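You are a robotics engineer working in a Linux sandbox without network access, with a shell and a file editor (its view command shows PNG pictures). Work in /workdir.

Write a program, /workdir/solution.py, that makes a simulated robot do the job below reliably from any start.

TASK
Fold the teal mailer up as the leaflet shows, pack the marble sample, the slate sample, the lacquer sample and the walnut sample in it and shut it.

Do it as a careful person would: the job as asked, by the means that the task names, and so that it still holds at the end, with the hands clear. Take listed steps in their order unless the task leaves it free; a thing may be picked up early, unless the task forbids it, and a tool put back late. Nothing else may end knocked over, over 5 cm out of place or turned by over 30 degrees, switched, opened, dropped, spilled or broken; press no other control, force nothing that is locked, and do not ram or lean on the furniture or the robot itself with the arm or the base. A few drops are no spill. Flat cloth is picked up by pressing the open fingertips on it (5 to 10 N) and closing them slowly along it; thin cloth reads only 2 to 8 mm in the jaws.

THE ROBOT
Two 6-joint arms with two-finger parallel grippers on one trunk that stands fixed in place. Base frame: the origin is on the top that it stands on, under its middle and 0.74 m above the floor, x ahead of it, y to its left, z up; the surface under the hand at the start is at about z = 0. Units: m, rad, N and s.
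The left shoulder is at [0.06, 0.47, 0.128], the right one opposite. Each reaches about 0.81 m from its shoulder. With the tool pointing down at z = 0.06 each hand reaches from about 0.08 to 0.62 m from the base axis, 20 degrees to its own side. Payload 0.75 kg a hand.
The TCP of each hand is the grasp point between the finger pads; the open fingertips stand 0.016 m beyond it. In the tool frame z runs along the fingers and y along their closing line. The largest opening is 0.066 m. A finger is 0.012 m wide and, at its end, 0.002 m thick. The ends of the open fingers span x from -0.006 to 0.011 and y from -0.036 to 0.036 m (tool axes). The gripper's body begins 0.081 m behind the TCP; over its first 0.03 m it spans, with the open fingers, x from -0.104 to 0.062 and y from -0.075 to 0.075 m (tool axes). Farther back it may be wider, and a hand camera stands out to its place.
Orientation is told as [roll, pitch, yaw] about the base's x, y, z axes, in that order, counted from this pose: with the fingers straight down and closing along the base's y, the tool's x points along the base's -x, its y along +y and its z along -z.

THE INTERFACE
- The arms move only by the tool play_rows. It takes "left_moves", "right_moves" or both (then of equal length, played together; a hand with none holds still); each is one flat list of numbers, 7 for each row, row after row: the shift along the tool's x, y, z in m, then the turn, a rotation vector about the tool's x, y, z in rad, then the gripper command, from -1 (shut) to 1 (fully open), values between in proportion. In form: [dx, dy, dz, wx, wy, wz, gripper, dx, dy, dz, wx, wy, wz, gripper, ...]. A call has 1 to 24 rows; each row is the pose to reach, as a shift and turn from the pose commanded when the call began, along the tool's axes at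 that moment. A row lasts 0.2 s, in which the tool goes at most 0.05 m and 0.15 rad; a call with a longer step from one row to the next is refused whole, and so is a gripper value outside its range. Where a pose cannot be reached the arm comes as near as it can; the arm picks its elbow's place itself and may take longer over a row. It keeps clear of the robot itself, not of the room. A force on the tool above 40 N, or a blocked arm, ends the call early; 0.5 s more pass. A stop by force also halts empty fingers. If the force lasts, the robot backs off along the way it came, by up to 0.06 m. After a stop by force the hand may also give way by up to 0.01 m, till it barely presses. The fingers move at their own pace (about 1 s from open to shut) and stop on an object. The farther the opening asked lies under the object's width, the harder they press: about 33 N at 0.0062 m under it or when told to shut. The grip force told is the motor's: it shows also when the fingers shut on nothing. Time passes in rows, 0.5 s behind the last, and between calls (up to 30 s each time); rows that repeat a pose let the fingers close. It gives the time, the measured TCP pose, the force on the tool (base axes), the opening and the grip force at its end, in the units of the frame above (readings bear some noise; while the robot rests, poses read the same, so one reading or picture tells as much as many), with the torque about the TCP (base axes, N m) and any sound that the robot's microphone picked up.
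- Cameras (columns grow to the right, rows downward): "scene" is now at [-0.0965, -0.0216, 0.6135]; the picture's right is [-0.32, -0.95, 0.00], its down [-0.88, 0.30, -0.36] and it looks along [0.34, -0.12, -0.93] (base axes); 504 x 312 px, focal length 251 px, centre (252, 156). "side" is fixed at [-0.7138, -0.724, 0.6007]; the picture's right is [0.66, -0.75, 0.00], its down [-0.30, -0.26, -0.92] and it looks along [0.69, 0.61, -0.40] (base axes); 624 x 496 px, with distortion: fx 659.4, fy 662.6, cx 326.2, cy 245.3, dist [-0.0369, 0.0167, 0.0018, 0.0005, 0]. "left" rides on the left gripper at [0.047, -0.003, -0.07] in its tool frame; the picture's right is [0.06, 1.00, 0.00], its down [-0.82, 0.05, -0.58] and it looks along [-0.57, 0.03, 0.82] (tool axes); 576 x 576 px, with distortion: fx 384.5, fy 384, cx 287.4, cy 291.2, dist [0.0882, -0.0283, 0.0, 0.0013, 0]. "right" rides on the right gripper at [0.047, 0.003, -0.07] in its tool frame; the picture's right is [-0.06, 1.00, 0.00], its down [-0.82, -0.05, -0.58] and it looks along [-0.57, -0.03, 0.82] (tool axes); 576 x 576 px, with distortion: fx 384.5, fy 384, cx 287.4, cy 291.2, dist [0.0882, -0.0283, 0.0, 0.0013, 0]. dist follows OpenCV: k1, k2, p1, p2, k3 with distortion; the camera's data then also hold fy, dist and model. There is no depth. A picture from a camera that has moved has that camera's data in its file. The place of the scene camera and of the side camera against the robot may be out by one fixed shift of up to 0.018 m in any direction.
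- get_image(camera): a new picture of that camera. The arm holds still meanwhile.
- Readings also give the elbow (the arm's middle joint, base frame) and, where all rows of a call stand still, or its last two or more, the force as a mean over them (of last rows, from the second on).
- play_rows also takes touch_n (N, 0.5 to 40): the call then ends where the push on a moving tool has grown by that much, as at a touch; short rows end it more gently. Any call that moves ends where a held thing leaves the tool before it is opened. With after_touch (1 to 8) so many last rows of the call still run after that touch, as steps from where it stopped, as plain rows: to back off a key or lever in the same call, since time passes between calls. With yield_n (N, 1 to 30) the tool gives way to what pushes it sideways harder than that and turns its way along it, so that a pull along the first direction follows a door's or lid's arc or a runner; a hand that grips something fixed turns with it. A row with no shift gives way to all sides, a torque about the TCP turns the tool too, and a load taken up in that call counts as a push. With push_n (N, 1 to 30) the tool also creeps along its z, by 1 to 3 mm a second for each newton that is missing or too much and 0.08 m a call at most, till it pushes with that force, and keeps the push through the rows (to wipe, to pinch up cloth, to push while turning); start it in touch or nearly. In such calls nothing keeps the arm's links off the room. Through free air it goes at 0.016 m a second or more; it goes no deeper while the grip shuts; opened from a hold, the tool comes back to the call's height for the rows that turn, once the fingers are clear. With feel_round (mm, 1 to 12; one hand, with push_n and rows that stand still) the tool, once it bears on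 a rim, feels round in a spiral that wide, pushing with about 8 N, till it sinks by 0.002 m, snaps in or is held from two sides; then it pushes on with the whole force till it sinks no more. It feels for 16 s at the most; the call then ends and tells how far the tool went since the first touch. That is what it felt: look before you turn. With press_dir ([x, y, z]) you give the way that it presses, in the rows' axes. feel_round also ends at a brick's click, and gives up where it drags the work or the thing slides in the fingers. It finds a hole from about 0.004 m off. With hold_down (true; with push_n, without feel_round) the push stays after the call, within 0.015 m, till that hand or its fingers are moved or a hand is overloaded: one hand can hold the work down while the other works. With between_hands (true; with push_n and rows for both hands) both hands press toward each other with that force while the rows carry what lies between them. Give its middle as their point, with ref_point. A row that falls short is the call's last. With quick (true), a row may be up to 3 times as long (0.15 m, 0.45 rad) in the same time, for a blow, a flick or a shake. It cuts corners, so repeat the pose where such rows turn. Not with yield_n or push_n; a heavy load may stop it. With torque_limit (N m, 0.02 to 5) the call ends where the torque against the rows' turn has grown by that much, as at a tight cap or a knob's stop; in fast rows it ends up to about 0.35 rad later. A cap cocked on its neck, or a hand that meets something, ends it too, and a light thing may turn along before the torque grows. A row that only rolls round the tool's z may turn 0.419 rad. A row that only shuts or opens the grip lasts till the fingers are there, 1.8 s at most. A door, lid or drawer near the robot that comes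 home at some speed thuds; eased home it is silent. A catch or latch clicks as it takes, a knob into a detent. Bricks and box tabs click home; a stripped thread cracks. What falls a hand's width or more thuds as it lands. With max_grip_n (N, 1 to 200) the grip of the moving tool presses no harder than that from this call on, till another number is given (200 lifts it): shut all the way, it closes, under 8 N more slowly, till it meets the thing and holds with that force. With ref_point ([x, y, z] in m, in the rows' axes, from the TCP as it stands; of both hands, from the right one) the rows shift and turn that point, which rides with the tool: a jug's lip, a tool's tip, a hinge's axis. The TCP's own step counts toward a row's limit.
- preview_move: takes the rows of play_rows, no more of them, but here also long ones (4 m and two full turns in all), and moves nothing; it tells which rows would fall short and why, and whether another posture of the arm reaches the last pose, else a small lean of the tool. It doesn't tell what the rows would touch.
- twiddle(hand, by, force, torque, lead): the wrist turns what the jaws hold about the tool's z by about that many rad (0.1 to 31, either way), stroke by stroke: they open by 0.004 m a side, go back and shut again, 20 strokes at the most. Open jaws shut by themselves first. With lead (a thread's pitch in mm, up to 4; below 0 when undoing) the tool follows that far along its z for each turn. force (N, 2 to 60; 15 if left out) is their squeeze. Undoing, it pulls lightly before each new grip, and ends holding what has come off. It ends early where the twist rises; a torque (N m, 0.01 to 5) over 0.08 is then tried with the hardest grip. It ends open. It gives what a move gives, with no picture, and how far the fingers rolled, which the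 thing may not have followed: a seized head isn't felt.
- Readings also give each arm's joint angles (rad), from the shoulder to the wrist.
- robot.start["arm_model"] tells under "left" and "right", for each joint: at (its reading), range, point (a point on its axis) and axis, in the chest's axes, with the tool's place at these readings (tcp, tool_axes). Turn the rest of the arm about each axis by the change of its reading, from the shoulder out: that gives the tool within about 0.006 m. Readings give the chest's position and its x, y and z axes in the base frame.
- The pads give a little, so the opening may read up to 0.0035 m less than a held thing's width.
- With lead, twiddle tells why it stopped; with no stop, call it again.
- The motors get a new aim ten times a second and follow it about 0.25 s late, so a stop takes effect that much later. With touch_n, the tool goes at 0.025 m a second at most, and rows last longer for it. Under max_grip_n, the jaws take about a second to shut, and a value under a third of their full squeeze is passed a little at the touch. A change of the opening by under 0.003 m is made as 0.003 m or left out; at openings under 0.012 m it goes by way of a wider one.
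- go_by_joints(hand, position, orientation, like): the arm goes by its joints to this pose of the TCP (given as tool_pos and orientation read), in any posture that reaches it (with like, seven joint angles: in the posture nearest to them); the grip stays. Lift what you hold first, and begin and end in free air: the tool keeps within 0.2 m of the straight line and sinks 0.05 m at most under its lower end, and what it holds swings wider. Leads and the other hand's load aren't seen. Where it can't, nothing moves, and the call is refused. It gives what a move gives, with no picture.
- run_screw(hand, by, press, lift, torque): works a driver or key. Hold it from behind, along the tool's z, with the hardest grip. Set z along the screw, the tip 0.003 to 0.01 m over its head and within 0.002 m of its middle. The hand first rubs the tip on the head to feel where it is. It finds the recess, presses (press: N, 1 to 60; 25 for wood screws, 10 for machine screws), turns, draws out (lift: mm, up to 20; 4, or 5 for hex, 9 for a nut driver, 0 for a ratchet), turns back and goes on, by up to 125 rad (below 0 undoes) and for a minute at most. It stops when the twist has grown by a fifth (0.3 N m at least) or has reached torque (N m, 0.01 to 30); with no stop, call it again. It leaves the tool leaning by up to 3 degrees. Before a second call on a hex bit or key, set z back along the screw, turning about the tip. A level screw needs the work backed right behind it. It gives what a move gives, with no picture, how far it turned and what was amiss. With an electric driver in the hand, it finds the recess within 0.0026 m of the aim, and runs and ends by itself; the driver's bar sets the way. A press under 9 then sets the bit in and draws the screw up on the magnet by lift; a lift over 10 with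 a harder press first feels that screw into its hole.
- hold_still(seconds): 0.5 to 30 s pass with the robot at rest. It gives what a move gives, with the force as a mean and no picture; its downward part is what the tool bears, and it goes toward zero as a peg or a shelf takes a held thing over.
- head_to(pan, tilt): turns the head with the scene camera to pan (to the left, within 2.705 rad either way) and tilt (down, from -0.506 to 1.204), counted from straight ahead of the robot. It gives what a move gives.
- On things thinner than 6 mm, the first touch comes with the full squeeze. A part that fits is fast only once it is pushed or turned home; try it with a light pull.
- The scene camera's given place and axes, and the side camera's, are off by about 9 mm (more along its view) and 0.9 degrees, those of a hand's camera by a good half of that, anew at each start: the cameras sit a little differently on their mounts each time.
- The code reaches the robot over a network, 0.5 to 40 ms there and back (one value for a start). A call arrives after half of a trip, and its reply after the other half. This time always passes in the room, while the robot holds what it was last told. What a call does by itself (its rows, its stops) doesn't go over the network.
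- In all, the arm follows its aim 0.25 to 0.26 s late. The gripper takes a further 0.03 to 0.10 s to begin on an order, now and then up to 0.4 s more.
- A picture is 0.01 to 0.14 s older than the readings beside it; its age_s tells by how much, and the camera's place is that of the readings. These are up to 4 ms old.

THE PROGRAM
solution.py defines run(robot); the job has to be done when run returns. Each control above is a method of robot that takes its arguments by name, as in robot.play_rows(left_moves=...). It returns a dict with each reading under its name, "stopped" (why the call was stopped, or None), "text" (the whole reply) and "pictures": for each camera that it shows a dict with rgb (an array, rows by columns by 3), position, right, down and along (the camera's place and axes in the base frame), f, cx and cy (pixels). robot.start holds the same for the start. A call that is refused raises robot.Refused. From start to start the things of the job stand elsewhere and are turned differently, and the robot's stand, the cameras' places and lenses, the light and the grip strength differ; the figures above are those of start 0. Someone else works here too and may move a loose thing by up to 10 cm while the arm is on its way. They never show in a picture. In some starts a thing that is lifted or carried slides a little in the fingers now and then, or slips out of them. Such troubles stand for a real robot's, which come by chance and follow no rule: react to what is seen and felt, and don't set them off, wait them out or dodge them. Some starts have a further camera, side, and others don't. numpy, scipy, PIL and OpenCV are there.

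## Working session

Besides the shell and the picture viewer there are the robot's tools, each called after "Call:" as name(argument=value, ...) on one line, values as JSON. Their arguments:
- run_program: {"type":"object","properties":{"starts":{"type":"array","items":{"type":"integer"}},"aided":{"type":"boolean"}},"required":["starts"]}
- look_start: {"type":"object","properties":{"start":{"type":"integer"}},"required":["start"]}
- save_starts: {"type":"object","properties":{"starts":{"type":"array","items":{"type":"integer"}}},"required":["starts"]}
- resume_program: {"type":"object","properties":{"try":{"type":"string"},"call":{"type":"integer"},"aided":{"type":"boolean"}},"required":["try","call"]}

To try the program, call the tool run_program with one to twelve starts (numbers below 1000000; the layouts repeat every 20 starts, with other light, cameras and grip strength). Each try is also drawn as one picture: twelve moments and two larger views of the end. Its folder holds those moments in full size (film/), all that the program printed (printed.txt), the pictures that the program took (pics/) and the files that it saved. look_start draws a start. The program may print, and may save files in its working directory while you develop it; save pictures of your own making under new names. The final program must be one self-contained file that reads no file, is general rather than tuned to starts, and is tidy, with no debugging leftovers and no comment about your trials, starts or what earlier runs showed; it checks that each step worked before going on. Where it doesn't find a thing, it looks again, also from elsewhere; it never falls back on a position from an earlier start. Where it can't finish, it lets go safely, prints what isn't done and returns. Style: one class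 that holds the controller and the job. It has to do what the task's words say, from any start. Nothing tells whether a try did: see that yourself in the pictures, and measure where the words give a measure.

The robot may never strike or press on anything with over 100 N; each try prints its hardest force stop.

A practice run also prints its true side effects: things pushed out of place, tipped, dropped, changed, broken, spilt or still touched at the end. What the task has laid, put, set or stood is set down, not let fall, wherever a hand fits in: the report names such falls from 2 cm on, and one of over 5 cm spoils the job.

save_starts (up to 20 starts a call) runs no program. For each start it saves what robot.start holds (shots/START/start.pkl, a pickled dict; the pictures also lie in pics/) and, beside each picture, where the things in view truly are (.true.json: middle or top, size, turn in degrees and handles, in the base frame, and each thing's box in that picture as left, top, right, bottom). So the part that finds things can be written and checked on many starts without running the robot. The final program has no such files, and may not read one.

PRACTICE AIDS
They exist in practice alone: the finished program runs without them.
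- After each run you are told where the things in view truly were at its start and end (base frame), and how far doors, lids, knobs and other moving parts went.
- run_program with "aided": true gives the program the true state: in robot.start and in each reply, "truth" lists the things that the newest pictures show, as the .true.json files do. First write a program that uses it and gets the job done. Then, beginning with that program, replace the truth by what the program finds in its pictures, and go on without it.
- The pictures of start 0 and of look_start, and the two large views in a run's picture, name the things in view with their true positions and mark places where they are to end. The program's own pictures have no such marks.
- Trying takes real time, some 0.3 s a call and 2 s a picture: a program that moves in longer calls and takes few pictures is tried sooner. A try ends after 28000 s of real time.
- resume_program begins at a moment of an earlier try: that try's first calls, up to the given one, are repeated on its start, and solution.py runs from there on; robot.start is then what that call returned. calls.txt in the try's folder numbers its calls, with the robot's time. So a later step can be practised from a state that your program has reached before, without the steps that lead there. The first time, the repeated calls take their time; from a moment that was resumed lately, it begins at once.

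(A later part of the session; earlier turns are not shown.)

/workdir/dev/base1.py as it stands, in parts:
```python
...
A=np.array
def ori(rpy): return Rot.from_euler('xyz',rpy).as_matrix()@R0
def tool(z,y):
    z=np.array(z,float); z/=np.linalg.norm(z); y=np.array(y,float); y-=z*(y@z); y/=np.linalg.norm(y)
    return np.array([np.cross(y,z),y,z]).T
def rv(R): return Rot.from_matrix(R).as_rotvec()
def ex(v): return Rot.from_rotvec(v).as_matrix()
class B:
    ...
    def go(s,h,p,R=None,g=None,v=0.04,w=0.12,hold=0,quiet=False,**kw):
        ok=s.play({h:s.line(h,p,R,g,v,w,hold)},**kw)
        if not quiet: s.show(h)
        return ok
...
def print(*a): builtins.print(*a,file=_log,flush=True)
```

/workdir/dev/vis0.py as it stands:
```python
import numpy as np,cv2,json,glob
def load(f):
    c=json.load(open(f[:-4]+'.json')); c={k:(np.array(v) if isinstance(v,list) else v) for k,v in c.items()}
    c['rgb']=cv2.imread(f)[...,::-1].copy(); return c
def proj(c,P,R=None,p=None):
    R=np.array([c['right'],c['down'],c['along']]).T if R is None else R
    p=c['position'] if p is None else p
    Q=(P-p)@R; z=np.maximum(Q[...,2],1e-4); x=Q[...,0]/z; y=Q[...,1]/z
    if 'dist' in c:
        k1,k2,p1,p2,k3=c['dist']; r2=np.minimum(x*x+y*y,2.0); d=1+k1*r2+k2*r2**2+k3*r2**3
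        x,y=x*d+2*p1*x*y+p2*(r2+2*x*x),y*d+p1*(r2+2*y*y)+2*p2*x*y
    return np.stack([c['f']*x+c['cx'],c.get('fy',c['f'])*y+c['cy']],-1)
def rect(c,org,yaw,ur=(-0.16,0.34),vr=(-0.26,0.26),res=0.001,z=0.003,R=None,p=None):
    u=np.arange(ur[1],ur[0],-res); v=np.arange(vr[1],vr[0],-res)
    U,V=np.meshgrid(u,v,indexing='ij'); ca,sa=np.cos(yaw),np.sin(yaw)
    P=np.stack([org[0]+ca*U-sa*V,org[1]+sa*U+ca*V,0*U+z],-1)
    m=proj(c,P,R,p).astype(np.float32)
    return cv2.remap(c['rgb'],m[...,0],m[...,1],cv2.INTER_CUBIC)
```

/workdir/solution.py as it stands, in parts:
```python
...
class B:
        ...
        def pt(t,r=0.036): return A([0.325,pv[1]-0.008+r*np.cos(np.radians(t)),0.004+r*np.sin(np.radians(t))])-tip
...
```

```bash
cd /workdir
cat > dev/kin.py <<'E'
import numpy as np
from scipy.spatial.transform import Rotation as Rot
def rodr(a,t):
    K=np.array([[0,-a[2],a[1]],[a[2],0,-a[0]],[-a[1],a[0],0]]); return np.eye(3)+np.sin(t)*K+(1-np.cos(t))*K@K
class Kin:
    def __init__(s,m,chest):
        I=[0,1,3,4,5,6]; s.I=I
        s.at=np.array(m['at'])[I]; s.rng=np.array(m['range'])[I]; s.pt=np.array(m['point'])[I]+chest
        ax=np.array(m['axis'])[I]; s.ax=ax/np.linalg.norm(ax,axis=1)[:,None]
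        s.tcp=np.array(m['tcp'])+chest; s.R=Rot.from_matrix(np.array(m['tool_axes']).T).as_matrix()
    def fk(s,q,full=False):
        R=np.eye(3); t=np.zeros(3); P=[];Ax=[]
        for i in range(6):
            P.append(R@s.pt[i]+t); Ax.append(R@s.ax[i])
            Q=rodr(s.ax[i],q[i]-s.at[i]); t=t+R@(s.pt[i]-Q@s.pt[i]); R=R@Q
        p=R@s.tcp+t
        if full: return p,R@s.R,np.array(P),np.array(Ax)
        return p,R@s.R
    def ik(s,p,R,q):
        q=q.copy()
        for it in range(40):
            a,Q,P,Ax=s.fk(q,True); e=np.r_[p-a,0.2*Rot.from_matrix(R@Q.T).as_rotvec()]
            if np.linalg.norm(e)<1e-4: break
            J=np.r_[np.cross(Ax,a-P).T,0.2*Ax.T]
            d=J.T@np.linalg.solve(J@J.T+1e-4*np.eye(6),e); d*=min(1,0.4/abs(d).max())
            q=np.clip(q+d,s.rng[:,0],s.rng[:,1])
        return q,np.linalg.norm(e)
E
cat dev/base1.py > solution.py; cat >> solution.py <<'E'
def run(robot):
    b=B(robot); D=[]
    m=[t for t in robot.start['truth'] if t['name']=='teal mailer'][0]; c=A(m['centre'])
    robot.head_to(pan=0.5,tilt=1.2)
    rng=np.random.default_rng(1)
    def snap(h,tag=''):
        r=robot.get_image(camera=h)
        D.append(dict(h=h,tag=tag,pic=r['pictures'][h],truth=r['truth'],cmd=b.cmd[h],g=b.g[h],last={k:v for k,v in b.last.items() if k not in('pictures','text','truth')}))
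    for h,sg in(('left',1),('right',-1)):
        home=[0.25,sg*0.3,0.25]
        b.go(h,home,ori([0,0,0]))
        for k in range(22):
            for tries in range(50):
                tilt=rng.uniform(0.0,0.85) if h=='left' else rng.uniform(0.35,0.9)
                az=-sg*np.pi/2+rng.uniform(-0.7,0.7)
                z=A([np.sin(tilt)*np.cos(az),np.sin(tilt)*np.sin(az),-np.cos(tilt)])
                yaw=(-np.pi/2*rng.uniform(0,1.7)) if h=='left' else (np.pi/2*rng.uniform(0.2,1.5))
                ax=np.cross([0,0,-1],z); R=ex(ax/np.linalg.norm(ax)*tilt)@ori([0,0,yaw])
                tgt=c+A([rng.uniform(0,0.1),rng.uniform(-0.05,0.05),0])
                look=R@A([-0.40,0,0.92]); cam=tgt-look*rng.uniform(0.19,0.30); p=cam-R@A([0.047,0,-0.07])
                if p[2]<0.075 or p[0]>0.31 or np.hypot(*(p-0.1*z)[:2])<0.17: continue
                pc,Rc=b.cmd[h]
                t=robot.preview_move(**{h+'_moves':[float(x) for x in list(Rc.T@(p-pc))+list(rv(Rc.T@R))+[1]]})['text']
                if 'every row' in t: break
            b.go(h,p,R,v=0.045,w=0.14); snap(h)
        b.go(h,home,ori([0,0,0]))
    b.go('left',[0.26,0.10,0.14],ori([0,0,0]),g=-1)
    b.go('right',[0.26,-0.08,0.20],tool([0,np.cos(0.6),-np.sin(0.6)],[-1,0,0])); snap('right','hand')
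    b.go('left',[0.26,0.10,0.14],ori([0,0,-np.pi/2]),g=-1); snap('right','hand')
    b.go('left',[0.26,0.10,0.14],ori([0,0,-np.pi/2]),g=1,hold=4); snap('right','hand')
    pickle.dump(dict(D=D,start=robot.start),open('data.pkl','wb'))
E
```

```text
(no output)
```

Call:
run_program(starts=[0,9], aided=true)

```text
start 0: the program ran to its end; ended at 102 s after 146 calls; force stops 0; side effects: none; picture: runs/013_start0/film.png
truly, at the start (base frame, m): teal mailer middle [0.125, 0.146, 0.002], turned -92.0 degrees; marble sample middle [0.141, -0.23, 0.014], turned 179.0 degrees; teal mailer inside top [0.129, 0.146, 0.003], turned -92.0 degrees; slate sample middle [0.056, -0.318, 0.014], turned 179.0 degrees; lacquer sample middle [0.063, -0.225, 0.014], turned 173.0 degrees; walnut sample middle [0.134, -0.324, 0.014], turned 173.0 degrees; fingertip towel middle [0.454, 0.679, 0.019], its own corners [[0.475, 0.755, 0.003], [0.546, 0.674, 0.003], [0.334, 0.617, 0.003], [0.465, 0.736, 0.029]], 33% lying open; teal mailer left lid wing middle [0.315, 0.249, 0.002], turned to 0.0 degrees (shut 90.0, open 0.0); blue pyjama top middle [0.324, -0.4, 0.029], its own corners (two of the hem, then the upper outer ends) [[0.372, -0.42, 0.002], [0.306, -0.414, 0.001], [0.238, -0.42, 0.001], [0.389, -0.362, 0.001]], the middle of its top edge [0.269, -0.385, 0.022], 20% lying open; fingertip towel middle [0.28, 0.71, 0.023], its own corners [[0.336, 0.695, 0.003], [0.292, 0.608, 0.003], [0.227, 0.621, 0.003], [0.358, 0.745, 0.003]], 27% lying open; teal mailer left back ear middle [0.222, 0.265, 0.002], turned to 0.0 degrees (shut 90.0, open 0.0); teal mailer left inner wall middle [0.133, 0.345, 0.002], turned to 0.0 degrees (shut 90.0, open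 0.0); teal mailer left wall top middle [0.132, 0.311, 0.002], turned to 0.0 degrees (shut 90.0, open 0.0); sample board middle [0.098, -0.274, 0.005], turned 176.0 degrees; teal mailer left outer wall middle [0.13, 0.276, 0.002], turned to 0.0 degrees (shut 90.0, open 0.0); teal mailer tuck flap middle [0.397, 0.135, 0.002], turned to -0.0 degrees (shut 90.0, open 0.0)
truly, at the end (base frame, m): teal mailer middle [0.125, 0.146, 0.002], turned -92.0 degrees; marble sample middle [0.141, -0.23, 0.014], turned 179.0 degrees; teal mailer inside top [0.129, 0.146, 0.003], turned -92.0 degrees; slate sample middle [0.056, -0.318, 0.014], turned 179.0 degrees; lacquer sample middle [0.063, -0.225, 0.014], turned 173.0 degrees; walnut sample middle [0.134, -0.324, 0.014], turned 173.0 degrees; teal mailer lid middle [0.309, 0.139, 0.002], turned to -0.0 degrees (shut 90.0, open 0.0); teal mailer back wall middle [0.218, 0.142, 0.002], turned to -0.0 degrees (shut 90.0, open 0.0); teal mailer right lid wing middle [0.306, 0.028, 0.002], turned to 0.0 degrees (shut 90.0, open 0.0); teal mailer right back ear middle [0.211, 0.02, 0.002], turned to 0.0 degrees (shut 90.0, open 0.0); teal mailer tuck flap middle [0.397, 0.135, 0.002], turned to -0.0 degrees (shut 90.0, open 0.0); teal mailer left lid wing middle [0.315, 0.249, 0.002], turned to 0.0 degrees (shut 90.0, open 0.0); teal mailer left back ear middle [0.222, 0.265, 0.002], turned to 0.0 degrees (shut 90.0, open 0.0); teal mailer right outer wall middle [0.119, 0.016, 0.002], turned to 0.0 degrees (shut 90.0, open 0.0); teal mailer right wall top middle [0.118, -0.018, 0.002], turned to 0.0 degrees (shut 90.0, open 0.0); teal mailer right inner wall middle [0.117, -0.053, 0.002], turned to 0.0 degrees (shut 90.0,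 open 0.0)
truly, parts that move: teal mailer left lid wing turns from 90 (shut) to 0 (open) degrees: 0 at the start, 0 to 0 on the way, 0 at the end; teal mailer left back ear turns from 90 (shut) to 0 (open) degrees: 0 at the start, 0 to 0 on the way, 0 at the end; teal mailer left inner wall turns from 90 (shut) to 0 (open) degrees: 0 at the start, 0 to 0 on the way, 0 at the end; teal mailer left wall top turns from 90 (shut) to 0 (open) degrees: 0 at the start, 0 to 0 on the way, 0 at the end; teal mailer left outer wall turns from 90 (shut) to 0 (open) degrees: 0 at the start, 0 to 0 on the way, 0 at the end; teal mailer tuck flap turns from 90 (shut) to 0 (open) degrees: -0 at the start, -0 to -0 on the way, -0 at the end; teal mailer back wall turns from 90 (shut) to 0 (open) degrees: -0 at the start, -0 to -0 on the way, -0 at the end; teal mailer lid turns from 90 (shut) to 0 (open) degrees: -0 at the start, -0 to -0 on the way, -0 at the end

start 9: the program ran to its end; ended at 98 s after 151 calls; force stops 0; side effects: none; picture: runs/013_start9/film.png
truly, at the start (base frame, m): teal mailer middle [0.108, 0.172, 0.002], turned -79.0 degrees; marble sample middle [0.089, -0.131, 0.014], turned -77.0 degrees; teal mailer inside top [0.112, 0.173, 0.003], turned -79.0 degrees; slate sample middle [0.195, -0.192, 0.014], turned -77.0 degrees; lacquer sample middle [0.102, -0.208, 0.014], turned -83.0 degrees; walnut sample middle [0.182, -0.116, 0.014], turned -83.0 degrees; teal mailer right lid wing middle [0.312, 0.099, 0.002], turned to 0.0 degrees (shut 90.0, open 0.0); teal mailer lid middle [0.289, 0.208, 0.002], turned to -0.0 degrees (shut 90.0, open 0.0); teal mailer right back ear middle [0.222, 0.07, 0.002], turned to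 0.0 degrees (shut 90.0, open 0.0); mailer leaflet middle [0.55, 0.104, 0.133], turned -99.0 degrees; teal mailer tuck flap middle [0.376, 0.224, 0.002], turned to -0.0 degrees (shut 90.0, open 0.0); teal mailer back wall middle [0.2, 0.19, 0.002], turned to -0.0 degrees (shut 90.0, open 0.0); blue pyjama top middle [0.324, -0.4, 0.029], its own corners (two of the hem, then the upper outer ends) [[0.372, -0.42, 0.002], [0.306, -0.414, 0.001], [0.238, -0.42, 0.001], [0.389, -0.362, 0.001]], the middle of its top edge [0.269, -0.385, 0.022], 20% lying open; teal mailer right outer wall middle [0.134, 0.044, 0.002], turned to 0.0 degrees (shut 90.0, open 0.0); teal mailer right wall top middle [0.14, 0.01, 0.002], turned to 0.0 degrees (shut 90.0, open 0.0); teal mailer left lid wing middle [0.269, 0.316, 0.002], turned to 0.0 degrees (shut 90.0, open 0.0)
truly, at the end (base frame, m): teal mailer middle [0.108, 0.172, 0.002], turned -79.0 degrees; marble sample middle [0.089, -0.131, 0.014], turned -77.0 degrees; teal mailer inside top [0.112, 0.173, 0.003], turned -79.0 degrees; slate sample middle [0.195, -0.192, 0.014], turned -77.0 degrees; lacquer sample middle [0.102, -0.208, 0.014], turned -83.0 degrees; walnut sample middle [0.182, -0.116, 0.014], turned -83.0 degrees; teal mailer back wall middle [0.2, 0.19, 0.002], turned to -0.0 degrees (shut 90.0, open 0.0); teal mailer lid middle [0.289, 0.208, 0.002], turned to -0.0 degrees (shut 90.0, open 0.0); teal mailer right back ear middle [0.222, 0.07, 0.002], turned to 0.0 degrees (shut 90.0, open 0.0); teal mailer right lid wing middle [0.312, 0.099, 0.002], turned to 0.0 degrees (shut 90.0, open 0.0); teal mailer left back ear middle [0.175, 0.31, 0.002], turned to 0.0 degrees (shut 90.0, open 0.0); teal mailer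 left lid wing middle [0.269, 0.316, 0.002], turned to 0.0 degrees (shut 90.0, open 0.0); teal mailer right outer wall middle [0.134, 0.044, 0.002], turned to 0.0 degrees (shut 90.0, open 0.0); teal mailer tuck flap middle [0.376, 0.224, 0.002], turned to -0.0 degrees (shut 90.0, open 0.0); teal mailer right inner wall middle [0.147, -0.023, 0.002], turned to 0.0 degrees (shut 90.0, open 0.0); teal mailer left outer wall middle [0.083, 0.3, 0.002], turned to 0.0 degrees (shut 90.0, open 0.0)
truly, parts that move: teal mailer right lid wing turns from 90 (shut) to 0 (open) degrees: 0 at the start, 0 to 0 on the way, 0 at the end; teal mailer lid turns from 90 (shut) to 0 (open) degrees: -0 at the start, -0 to -0 on the way, -0 at the end; teal mailer right back ear turns from 90 (shut) to 0 (open) degrees: 0 at the start, 0 to 0 on the way, 0 at the end; teal mailer tuck flap turns from 90 (shut) to 0 (open) degrees: -0 at the start, -0 to -0 on the way, -0 at the end; teal mailer back wall turns from 90 (shut) to 0 (open) degrees: -0 at the start, -0 to -0 on the way, -0 at the end; teal mailer right outer wall turns from 90 (shut) to 0 (open) degrees: 0 at the start, 0 to 0 on the way, 0 at the end; teal mailer right wall top turns from 90 (shut) to 0 (open) degrees: 0 at the start, 0 to 0 on the way, 0 at the end; teal mailer left lid wing turns from 90 (shut) to 0 (open) degrees: 0 at the start, 0 to 0 on the way, 0 at the end
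```

```bash
cd /workdir; ls -ld --time-style=full-iso runs/01[34]*/{solution.py,data.pkl}; grep -c STOP runs/01[34]*/log.txt
```

```text
-rw-r--r-- 1 agent agent 50404696 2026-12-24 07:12:22.862952145 +0000 runs/013_start0/data.pkl
-rw-r--r-- 1 agent agent     5098 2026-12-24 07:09:43.770070139 +0000 runs/013_start0/solution.py
-rw-r--r-- 1 agent agent 50404540 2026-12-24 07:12:21.106952071 +0000 runs/013_start9/data.pkl
-rw-r--r-- 1 agent agent     5098 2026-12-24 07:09:43.513880936 +0000 runs/013_start9/solution.py
runs/013_start0/log.txt:0
runs/013_start9/log.txt:0
```

```bash
cd /workdir; cat > /tmp/m.py <<'E'
import sys; sys.path.insert(0,'dev')
from vis0 import *
from kin import *
import pickle
d=pickle.load(open('runs/013_start0/data.pkl','rb')); D=d['D']
R0=np.diag([-1.,1,-1]); ori=lambda r:Rot.from_euler('xyz',r).as_matrix()@R0
K={h:Kin(d['start']['arm_model'][h],np.array([0,0,.128])) for h in('left','right')}
E=[]
for e in D:
    h=e['h']; q=np.array(e['last'][h+'_joint angles'])[K[h].I]; p,R=K[h].fk(q)
    E.append(np.r_[(p-e['last'][h+'_tool_pos'])*1000,np.degrees(Rot.from_matrix(R@ori(e['last'][h+'_orientation']).T).as_rotvec())])
print(np.abs(E).max(0).round(2),np.mean(E,0).round(2))
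ims=[]
for e in D[-3:]:
    c=e['pic']; im=c['rgb'].copy(); im=(255*(im/255.)**0.55).astype(np.uint8)
    p=np.array(e['last']['left_tool_pos']); R=ori(e['last']['left_orientation'])
    for z in np.arange(0.016,-0.2,-0.02):
        for t in np.arange(-0.1,0.101,0.02):
            P=p+R@(np.array([t,0,z]) if e is D[-3] else np.array([0,t,z]))
            x=proj(c,P); cv2.circle(im,tuple(int(a) for a in x),2 if abs(t)<1e-6 else 1,(255,0,0),-1)
    ims.append(cv2.rotate(im,cv2.ROTATE_180) if c['down'][2]>0 else im)
cv2.imwrite('/tmp/a.png',np.hstack(ims)[...,::-1])
E
python3 /tmp/m.py
```

```text
[0.59 0.42 0.75 0.15 0.12 0.18] [ 0.01  0.14 -0.08  0.02  0.    0.03]
```

View /tmp/a.png

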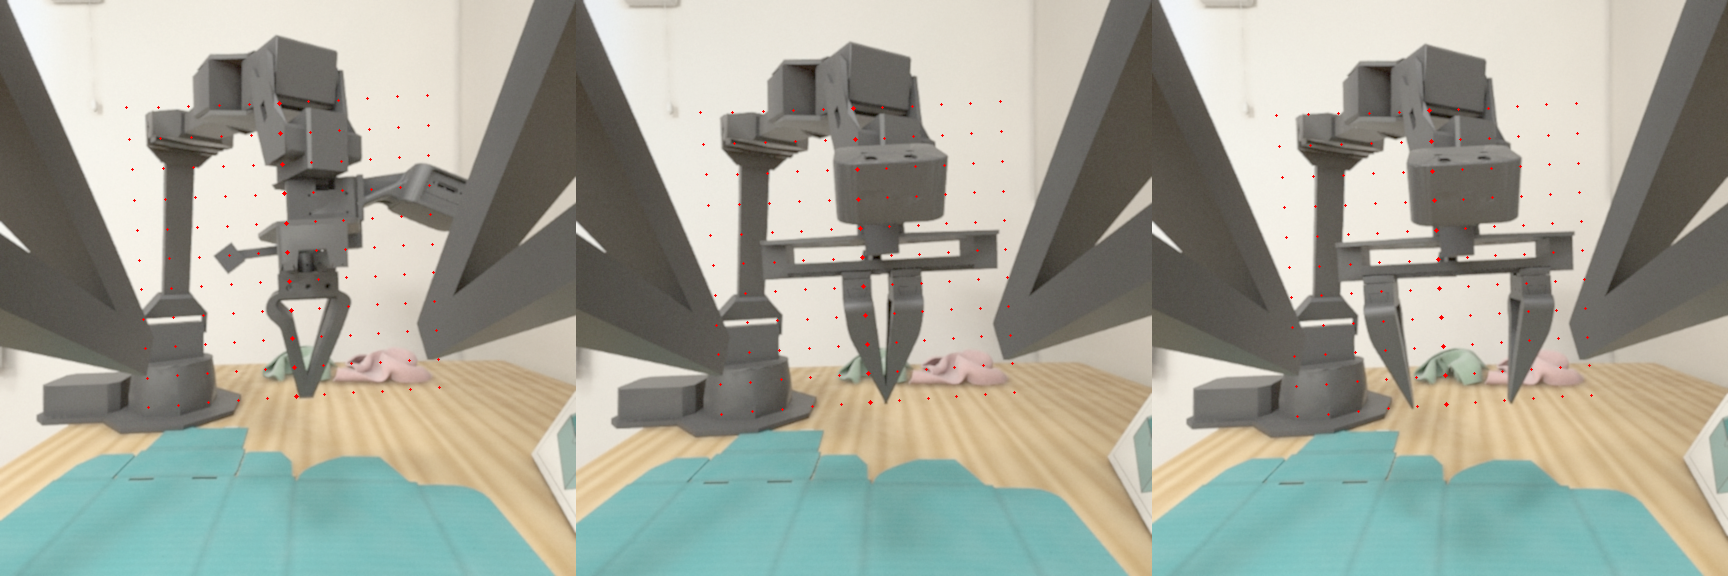

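```bash
cd /workdir; cat > dev/fit0.py <<'E'
import numpy as np,cv2
from scipy.spatial.transform import Rotation as Rot
from scipy.ndimage import map_coordinates as mc
from vis0 import proj
HALF=np.array([(302,0),(302,65),(299.5,74),(293,80.5),(284,83),(245,83),(245,87),(238,88),(220,141),(177,141),(160,131),(147,120),(136,108),(128,95),(122,96),(120.5,129),(107,152),(64.5,152),(62,152),(62,165),(59,165),(56,226),(-56,226),(-59,165),(-62,165),(-62,152),(-64.5,152),(-107,152),(-120.5,129),(-122,96),(-124,96),(-124,11),(-121,10.5),(-115,6.5),(-113,0)])/1000
def edge_pts(H=HALF,step=0.005):
    P=[];N=[];I=[]
    for sg in(1,-1):
        for i,(a,b) in enumerate(zip(H[:-1],H[1:])):
            L=np.linalg.norm(b-a)
            if L<0.008 or i==13 or i==18 or i==24: continue
            t=(b-a)/L; k=max(1,int((L-0.004)/step))
            for j in range(k):
                p=a+t*(0.002+(L-0.004)*(j+.5)/k)
                if i==21 and 0.019<abs(p[0])<0.046: continue
                P.append(p*[1,sg]); N.append(np.array([t[1],-t[0]])*[1,sg]); I.append(i)
    return np.array(P),np.array(N),np.array(I)
def chans(rgb):
    g=cv2.GaussianBlur(rgb.astype(np.float32),(0,0),0.8); R,G,B=g[...,0],g[...,1],g[...,2]
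    return (G+B-2*R)/(R+G+B+30), g.sum(-1)/3, (G+B)/2-R
def search(c,ch,R,p,W,Nw,rng):
    a=proj(c,W,R,p); t=np.cross(Nw,[0,0,1.]); b=proj(c,W+t*0.001,R,p)-a; b/=np.linalg.norm(b,axis=1)[:,None]+1e-9
    n=np.c_[b[:,1],-b[:,0]]; n*=np.sign(((proj(c,W+Nw*0.001,R,p)-a)*n).sum(1))[:,None]
    o=np.arange(-rng-5,rng+5.01,0.5); X=a[:,None]+o[None,:,None]*n[:,None]
    S=[mc(k,[X[...,1],X[...,0]],order=1,cval=np.nan) for k in ch]
    T,L,C=S; i=np.arange(10,len(o)-10)
    ok=(T[:,i-6]>0.12)&(T[:,i+9]<-0.05)&(L[:,i+9]>70)
    g=np.nan_to_num(C[:,i-2]-C[:,i+2]); sc=g*ok*(1-0.5*np.abs(o[i])/(rng+1))
    j=sc.argmax(1); good=(sc.max(1)>6)&(((W-p)@R)[:,2]>0.03)
    k=np.arange(len(j)); J=i[j]
    hi=C[k,J-7]; lo=np.nan_to_num(C[k,J+8])
    seg=np.nan_to_num(C[k[:,None],J[:,None]+np.arange(-6,7)])
    w=np.clip(seg/np.maximum(hi[:,None],1)*1.0,0,1)
    d=o[J]-3.25+0.5*w.sum(1)
    good&=np.isfinite(d)
    return good,a+np.nan_to_num(d)[:,None]*n,n
def fit(c,W,Nw,R,p,rngs=(40,25,12,6,4,3)):
    ch=chans(c['rgb']); R0,p0=R,p; x=np.zeros(6)
    pose=lambda x:(Rot.from_rotvec(x[3:]).as_matrix()@R0,p0+x[:3])
    for rng in rngs:
        good,q,n=search(c,ch,*pose(x),W,Nw,rng)
        Wg,q,n=W[good],q[good],n[good]
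        if good.sum()<10: return None
        f=lambda x:((proj(c,Wg,*pose(x))-q)*n).sum(1)
        for it in range(6):
            r=f(x); J=np.array([(f(x+1e-5*e)-r)/1e-5 for e in np.eye(6)]).T
            w=1/(1+(r/max(0.7,rng/5))**2); Pr=np.diag([1/.02**2]*3+[1/.08**2]*3)*max(1,rng/3)**2
            H=J.T@(w[:,None]*J)+Pr; x=x-np.linalg.solve(H,J.T@(w*r)+Pr@x)
    return dict(R=pose(x)[0],p=pose(x)[1],H=H,r=f(x),good=good,q=q,n=n,W=Wg)
def mailer_pose(truths):
    ref={'teal mailer':(0,0),'teal mailer lid':(.1845,0),'teal mailer tuck flap':(.272,0),'teal mailer back wall':(.0931,0),'teal mailer front wall':(-.092,0)}
    for s,g in(('left',1),('right',-1)):
        for n,u,v in(('lid wing',.1855,.1104),('back ear',.0918,.1223),('front ear',-.0918,.1223),('inner wall',0,.1992),('wall top',0,.1648),('outer wall',0,.13)): ref[f'teal mailer {s} {n}']=(u,g*v)
    T={t['name']:t['centre'][:2] for t in truths if t['name'] in ref}
    a=np.array([complex(*ref[n]) for n in T]); b=np.array([complex(*T[n]) for n in T])
    r=((b-b.mean())*np.conj(a-a.mean())).sum(); r/=abs(r); o=b.mean()-r*a.mean()
    return np.array([o.real,o.imag,np.angle(r)])
E
cat > /tmp/m.py <<'E'
import sys; sys.path.insert(0,'dev')
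from fit0 import *
import pickle
np.set_printoptions(precision=1,suppress=True,linewidth=200)
P,N,I=edge_pts(); res={}
for s in(0,9):
    d=pickle.load(open(f'runs/013_start{s}/data.pkl','rb')); D=d['D'][:-3]
    m=mailer_pose(sum([e['truth'] for e in D],[])); Rm=Rot.from_rotvec([0,0,m[2]]).as_matrix()
    W=np.c_[P,0*P[:,0]+.003]@Rm.T+[m[0],m[1],0]; Nw=np.c_[N,0*N[:,0]]@Rm.T; out=[]
    for e in D:
        c=e['pic']; R=Rot.from_matrix(np.array([c['right'],c['down'],c['along']]).T).as_matrix()
        f=fit(c,W,Nw,R,c['position'])
        if f is None: print('none'); continue
        if s==0: print(e['h'],f['good'].sum(),'med %.2f'%np.median(abs(f['r'])),(f['p']-c['position'])*1000,np.degrees(Rot.from_matrix(f['R']@R.T).as_rotvec()),np.sqrt(np.diag(np.linalg.inv(f['H'])))[:3]*1000)
        sc=np.linalg.norm(f['W']-f['p'],axis=1)/384*1000
        for i,r in zip(I[f['good']],f['r']*sc): res.setdefault(i,[]).append(-r)
        out.append(dict(h=e['h'],f=f,c={k:v for k,v in c.items() if k!='rgb'},last=e['last'],cmd=e['cmd']))
    pickle.dump(dict(out=out,am=d['start']['arm_model'],m=m),open(f'dev/cal{s}.pkl','wb'))
print({int(i):(len(v),round(float(np.median(v)),2)) for i,v in sorted(res.items())})
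E
python3 /tmp/m.py | awk 'NR%3==1||NR>44'
```

```text
left 89 med 0.16 [ 2.7 -1.1  1.1] [-0.1 -0.6  1. ] [0.7 1.4 0.9]
left 80 med 0.38 [0.5 0.9 1.3] [ 1.2 -0.5  1.5] [1.  0.7 0.8]
left 67 med 0.30 [-2.9  1.3  3.7] [2.2 0.3 0.9] [0.5 1.1 1.4]
left 82 med 0.28 [-0.3 -2.3 11.9] [ 3.2 -0.2  1.1] [0.4 0.8 2.3]
left 31 med 0.11 [-0.1  2.9  2.2] [ 1.9  0.6 -0.6] [12.8  8.2  5.2]
left 84 med 0.34 [-2.3 -0.9 -0.1] [ 0.7  0.8 -0. ] [2.6 1.5 1. ]
left 67 med 0.38 [ 2.8 -0.7  3.3] [ 0.6 -0.1  0.5] [2.5 1.2 1.6]
left 97 med 0.13 [-0.3 -0.6  0.6] [0.6 0.2 0.6] [0.9 1.5 0.8]
right 66 med 0.25 [12.   2.5  2.8] [ 0.1 -0.1  3.5] [3.  2.9 0.9]
right 90 med 0.36 [ 2.6 -0.8  4.6] [-0.2 -1.3  2. ] [0.4 0.6 0.9]
right 73 med 0.17 [ 3.2 -1.3  1.5] [-0.2 -2.   2.2] [0.9 0.8 1.9]
right 122 med 0.24 [ 1.8 -2.3  1.1] [ 0.6 -1.3  2.2] [0.3 0.1 0.5]
right 86 med 0.33 [ 2.8 -2.1  1.6] [-0.  -1.8  2.3] [0.4 0.7 1.5]
right 83 med 0.18 [ 1.6 -1.3  1. ] [ 0.2 -1.7  2.3] [0.4 0.5 1.5]
right 60 med 0.23 [ 1.8 -0.4  3.2] [ 0.3 -1.2  2.2] [2.8 2.3 1. ]
{0: (693, 0.07), 1: (59, -0.22), 2: (59, -0.47), 3: (59, -0.36), 4: (396, -0.23), 7: (691, -0.01), 8: (496, 0.16), 9: (235, -0.47), 10: (186, -0.28), 11: (222, 0.06), 12: (255, -0.65), 14: (633, 0.06), 15: (435, -0.2), 16: (740, 0.14), 20: (806, -0.45), 21: (464, 0.7), 22: (600, -0.5), 26: (261, 0.12), 27: (73, -0.2), 28: (116, -0.13), 30: (556, 0.05)}
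```

```bash
cd /workdir; ls; ls dev; cat dev/base1.py; cat dev/kin.py
```

```text
dev
pics
runs
shots
solution.py
start0
base0.py
base1.py
cal0.pkl
cal9.pkl
fit0.py
kin.py
vis0.py
import numpy as np, cv2, pickle, re
from scipy.spatial.transform import Rotation as Rot
np.set_printoptions(precision=4,suppress=True,linewidth=200)
R0=np.diag([-1.,1,-1])
A=np.array
def ori(rpy): return Rot.from_euler('xyz',rpy).as_matrix()@R0
def tool(z,y):
    z=np.array(z,float); z/=np.linalg.norm(z); y=np.array(y,float); y-=z*(y@z); y/=np.linalg.norm(y)
    return np.array([np.cross(y,z),y,z]).T
def rv(R): return Rot.from_matrix(R).as_rotvec()
def ex(v): return Rot.from_rotvec(v).as_matrix()
class B:
    def __init__(s,robot):
        s.r=robot; s.last=robot.start
        s.cmd={h:s.meas(h) for h in('left','right')}
        s.g={h:float(np.clip(s.last[h+'_grip_width']/0.033-1,-1,1)) for h in s.cmd}
    def meas(s,h):
        return np.array(s.last[h+'_tool_pos'],float),ori(s.last[h+'_orientation'])
    def play(s,paths,**kw):
        n=max(len(p) for p in paths.values())
        paths={h:list(p)+[p[-1]]*(n-len(p)) for h,p in paths.items()}
        for i in range(0,n,24):
            a={}
            for h,P in paths.items():
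                pc,Rc=s.cmd[h]; rows=[]
                for q,Q,g in P[i:i+24]: rows+=list(Rc.T@(q-pc))+list(rv(Rc.T@Q))+[g]
                a[h+'_moves']=[float(x) for x in rows]
            s.last=s.r.play_rows(**a,**kw)
            st=s.last['stopped']
            for h,P in paths.items():
                ch=P[i:i+24]
                if st:
                    m=re.search(r'row (\d+)',st); k=int(m.group(1))-1 if m else len(ch)-1
                    pts=[s.cmd[h]]+[c[:2] for c in ch]; a0,a1=pts[k],pts[k+1]; d=a1[0]-a0[0]
                    t=(s.meas(h)[0]-a0[0])@d/max(d@d,1e-12)
                    s.cmd[h]=(a0[0]+t*d,a0[1]@ex(rv(a0[1].T@a1[1])*np.clip(t,0,1))); s.g[h]=ch[k][2]
                else: s.cmd[h]=ch[-1][:2]; s.g[h]=ch[-1][2]
            if st:
                print('STOP',st[:150]); return False
        return True
    def line(s,h,p,R=None,g=None,v=0.04,w=0.12,hold=0,frm=None):
        p0,Ra=frm or s.cmd[h]; R=Ra if R is None else R; p=np.array(p,float); g=s.g[h] if g is None else g
        r=rv(Ra.T@R); n=max(1,int(np.ceil(max(np.linalg.norm(p-p0)/v,np.linalg.norm(r)/w))))
        P=[(p0+(p-p0)*k/n,Ra@ex(r*k/n),g) for k in range(1,n+1)]
        return P+[P[-1]]*hold
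    def go(s,h,p,R=None,g=None,v=0.04,w=0.12,hold=0,quiet=False,**kw):
        ok=s.play({h:s.line(h,p,R,g,v,w,hold)},**kw)
        if not quiet: s.show(h)
        return ok
    def by(s,h,d,**kw): return s.go(h,s.cmd[h][0]+A(d),**kw)
    def show(s,h):
        m=s.meas(h); p,R=s.cmd[h]
        print(h[0],'at',m[0].round(4),'err',((m[0]-p)*1000).round(1),'rot',np.degrees(rv(m[1]@R.T)).round(1),'F',s.last[h+'_wrist_force'],'w',s.last[h+'_grip_width'])
    def tr(s,tag='',cams=('scene',)):
        T={}
        for c in cams:
            for t in s.r.get_image(camera=c)['truth']: T[t['name']]=t
        m=T.get('teal mailer',{})
        print('TR',tag,m.get('centre'),m.get('yaw'),m.get('tilt'),{n[12:]:t['now'] for n,t in T.items() if 'now' in t and 'mailer' in n and abs(t['now'])>0.5},len(T))
        return T
import builtins
_log=open('log.txt','w')
def print(*a): builtins.print(*a,file=_log,flush=True)
import numpy as np
from scipy.spatial.transform import Rotation as Rot
def rodr(a,t):
    K=np.array([[0,-a[2],a[1]],[a[2],0,-a[0]],[-a[1],a[0],0]]); return np.eye(3)+np.sin(t)*K+(1-np.cos(t))*K@K
class Kin:
    def __init__(s,m,chest):
        I=[0,1,3,4,5,6]; s.I=I
        s.at=np.array(m['at'])[I]; s.rng=np.array(m['range'])[I]; s.pt=np.array(m['point'])[I]+chest
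        ax=np.array(m['axis'])[I]; s.ax=ax/np.linalg.norm(ax,axis=1)[:,None]
        s.tcp=np.array(m['tcp'])+chest; s.R=Rot.from_matrix(np.array(m['tool_axes']).T).as_matrix()
    def fk(s,q,full=False):
        R=np.eye(3); t=np.zeros(3); P=[];Ax=[]
        for i in range(6):
            P.append(R@s.pt[i]+t); Ax.append(R@s.ax[i])
            Q=rodr(s.ax[i],q[i]-s.at[i]); t=t+R@(s.pt[i]-Q@s.pt[i]); R=R@Q
        p=R@s.tcp+t
        if full: return p,R@s.R,np.array(P),np.array(Ax)
        return p,R@s.R
    def ik(s,p,R,q):
        q=q.copy()
        for it in range(40):
            a,Q,P,Ax=s.fk(q,True); e=np.r_[p-a,0.2*Rot.from_matrix(R@Q.T).as_rotvec()]
            if np.linalg.norm(e)<1e-4: break
            J=np.r_[np.cross(Ax,a-P).T,0.2*Ax.T]
            d=J.T@np.linalg.solve(J@J.T+1e-4*np.eye(6),e); d*=min(1,0.4/abs(d).max())
            q=np.clip(q+d,s.rng[:,0],s.rng[:,1])
        return q,np.linalg.norm(e)
```

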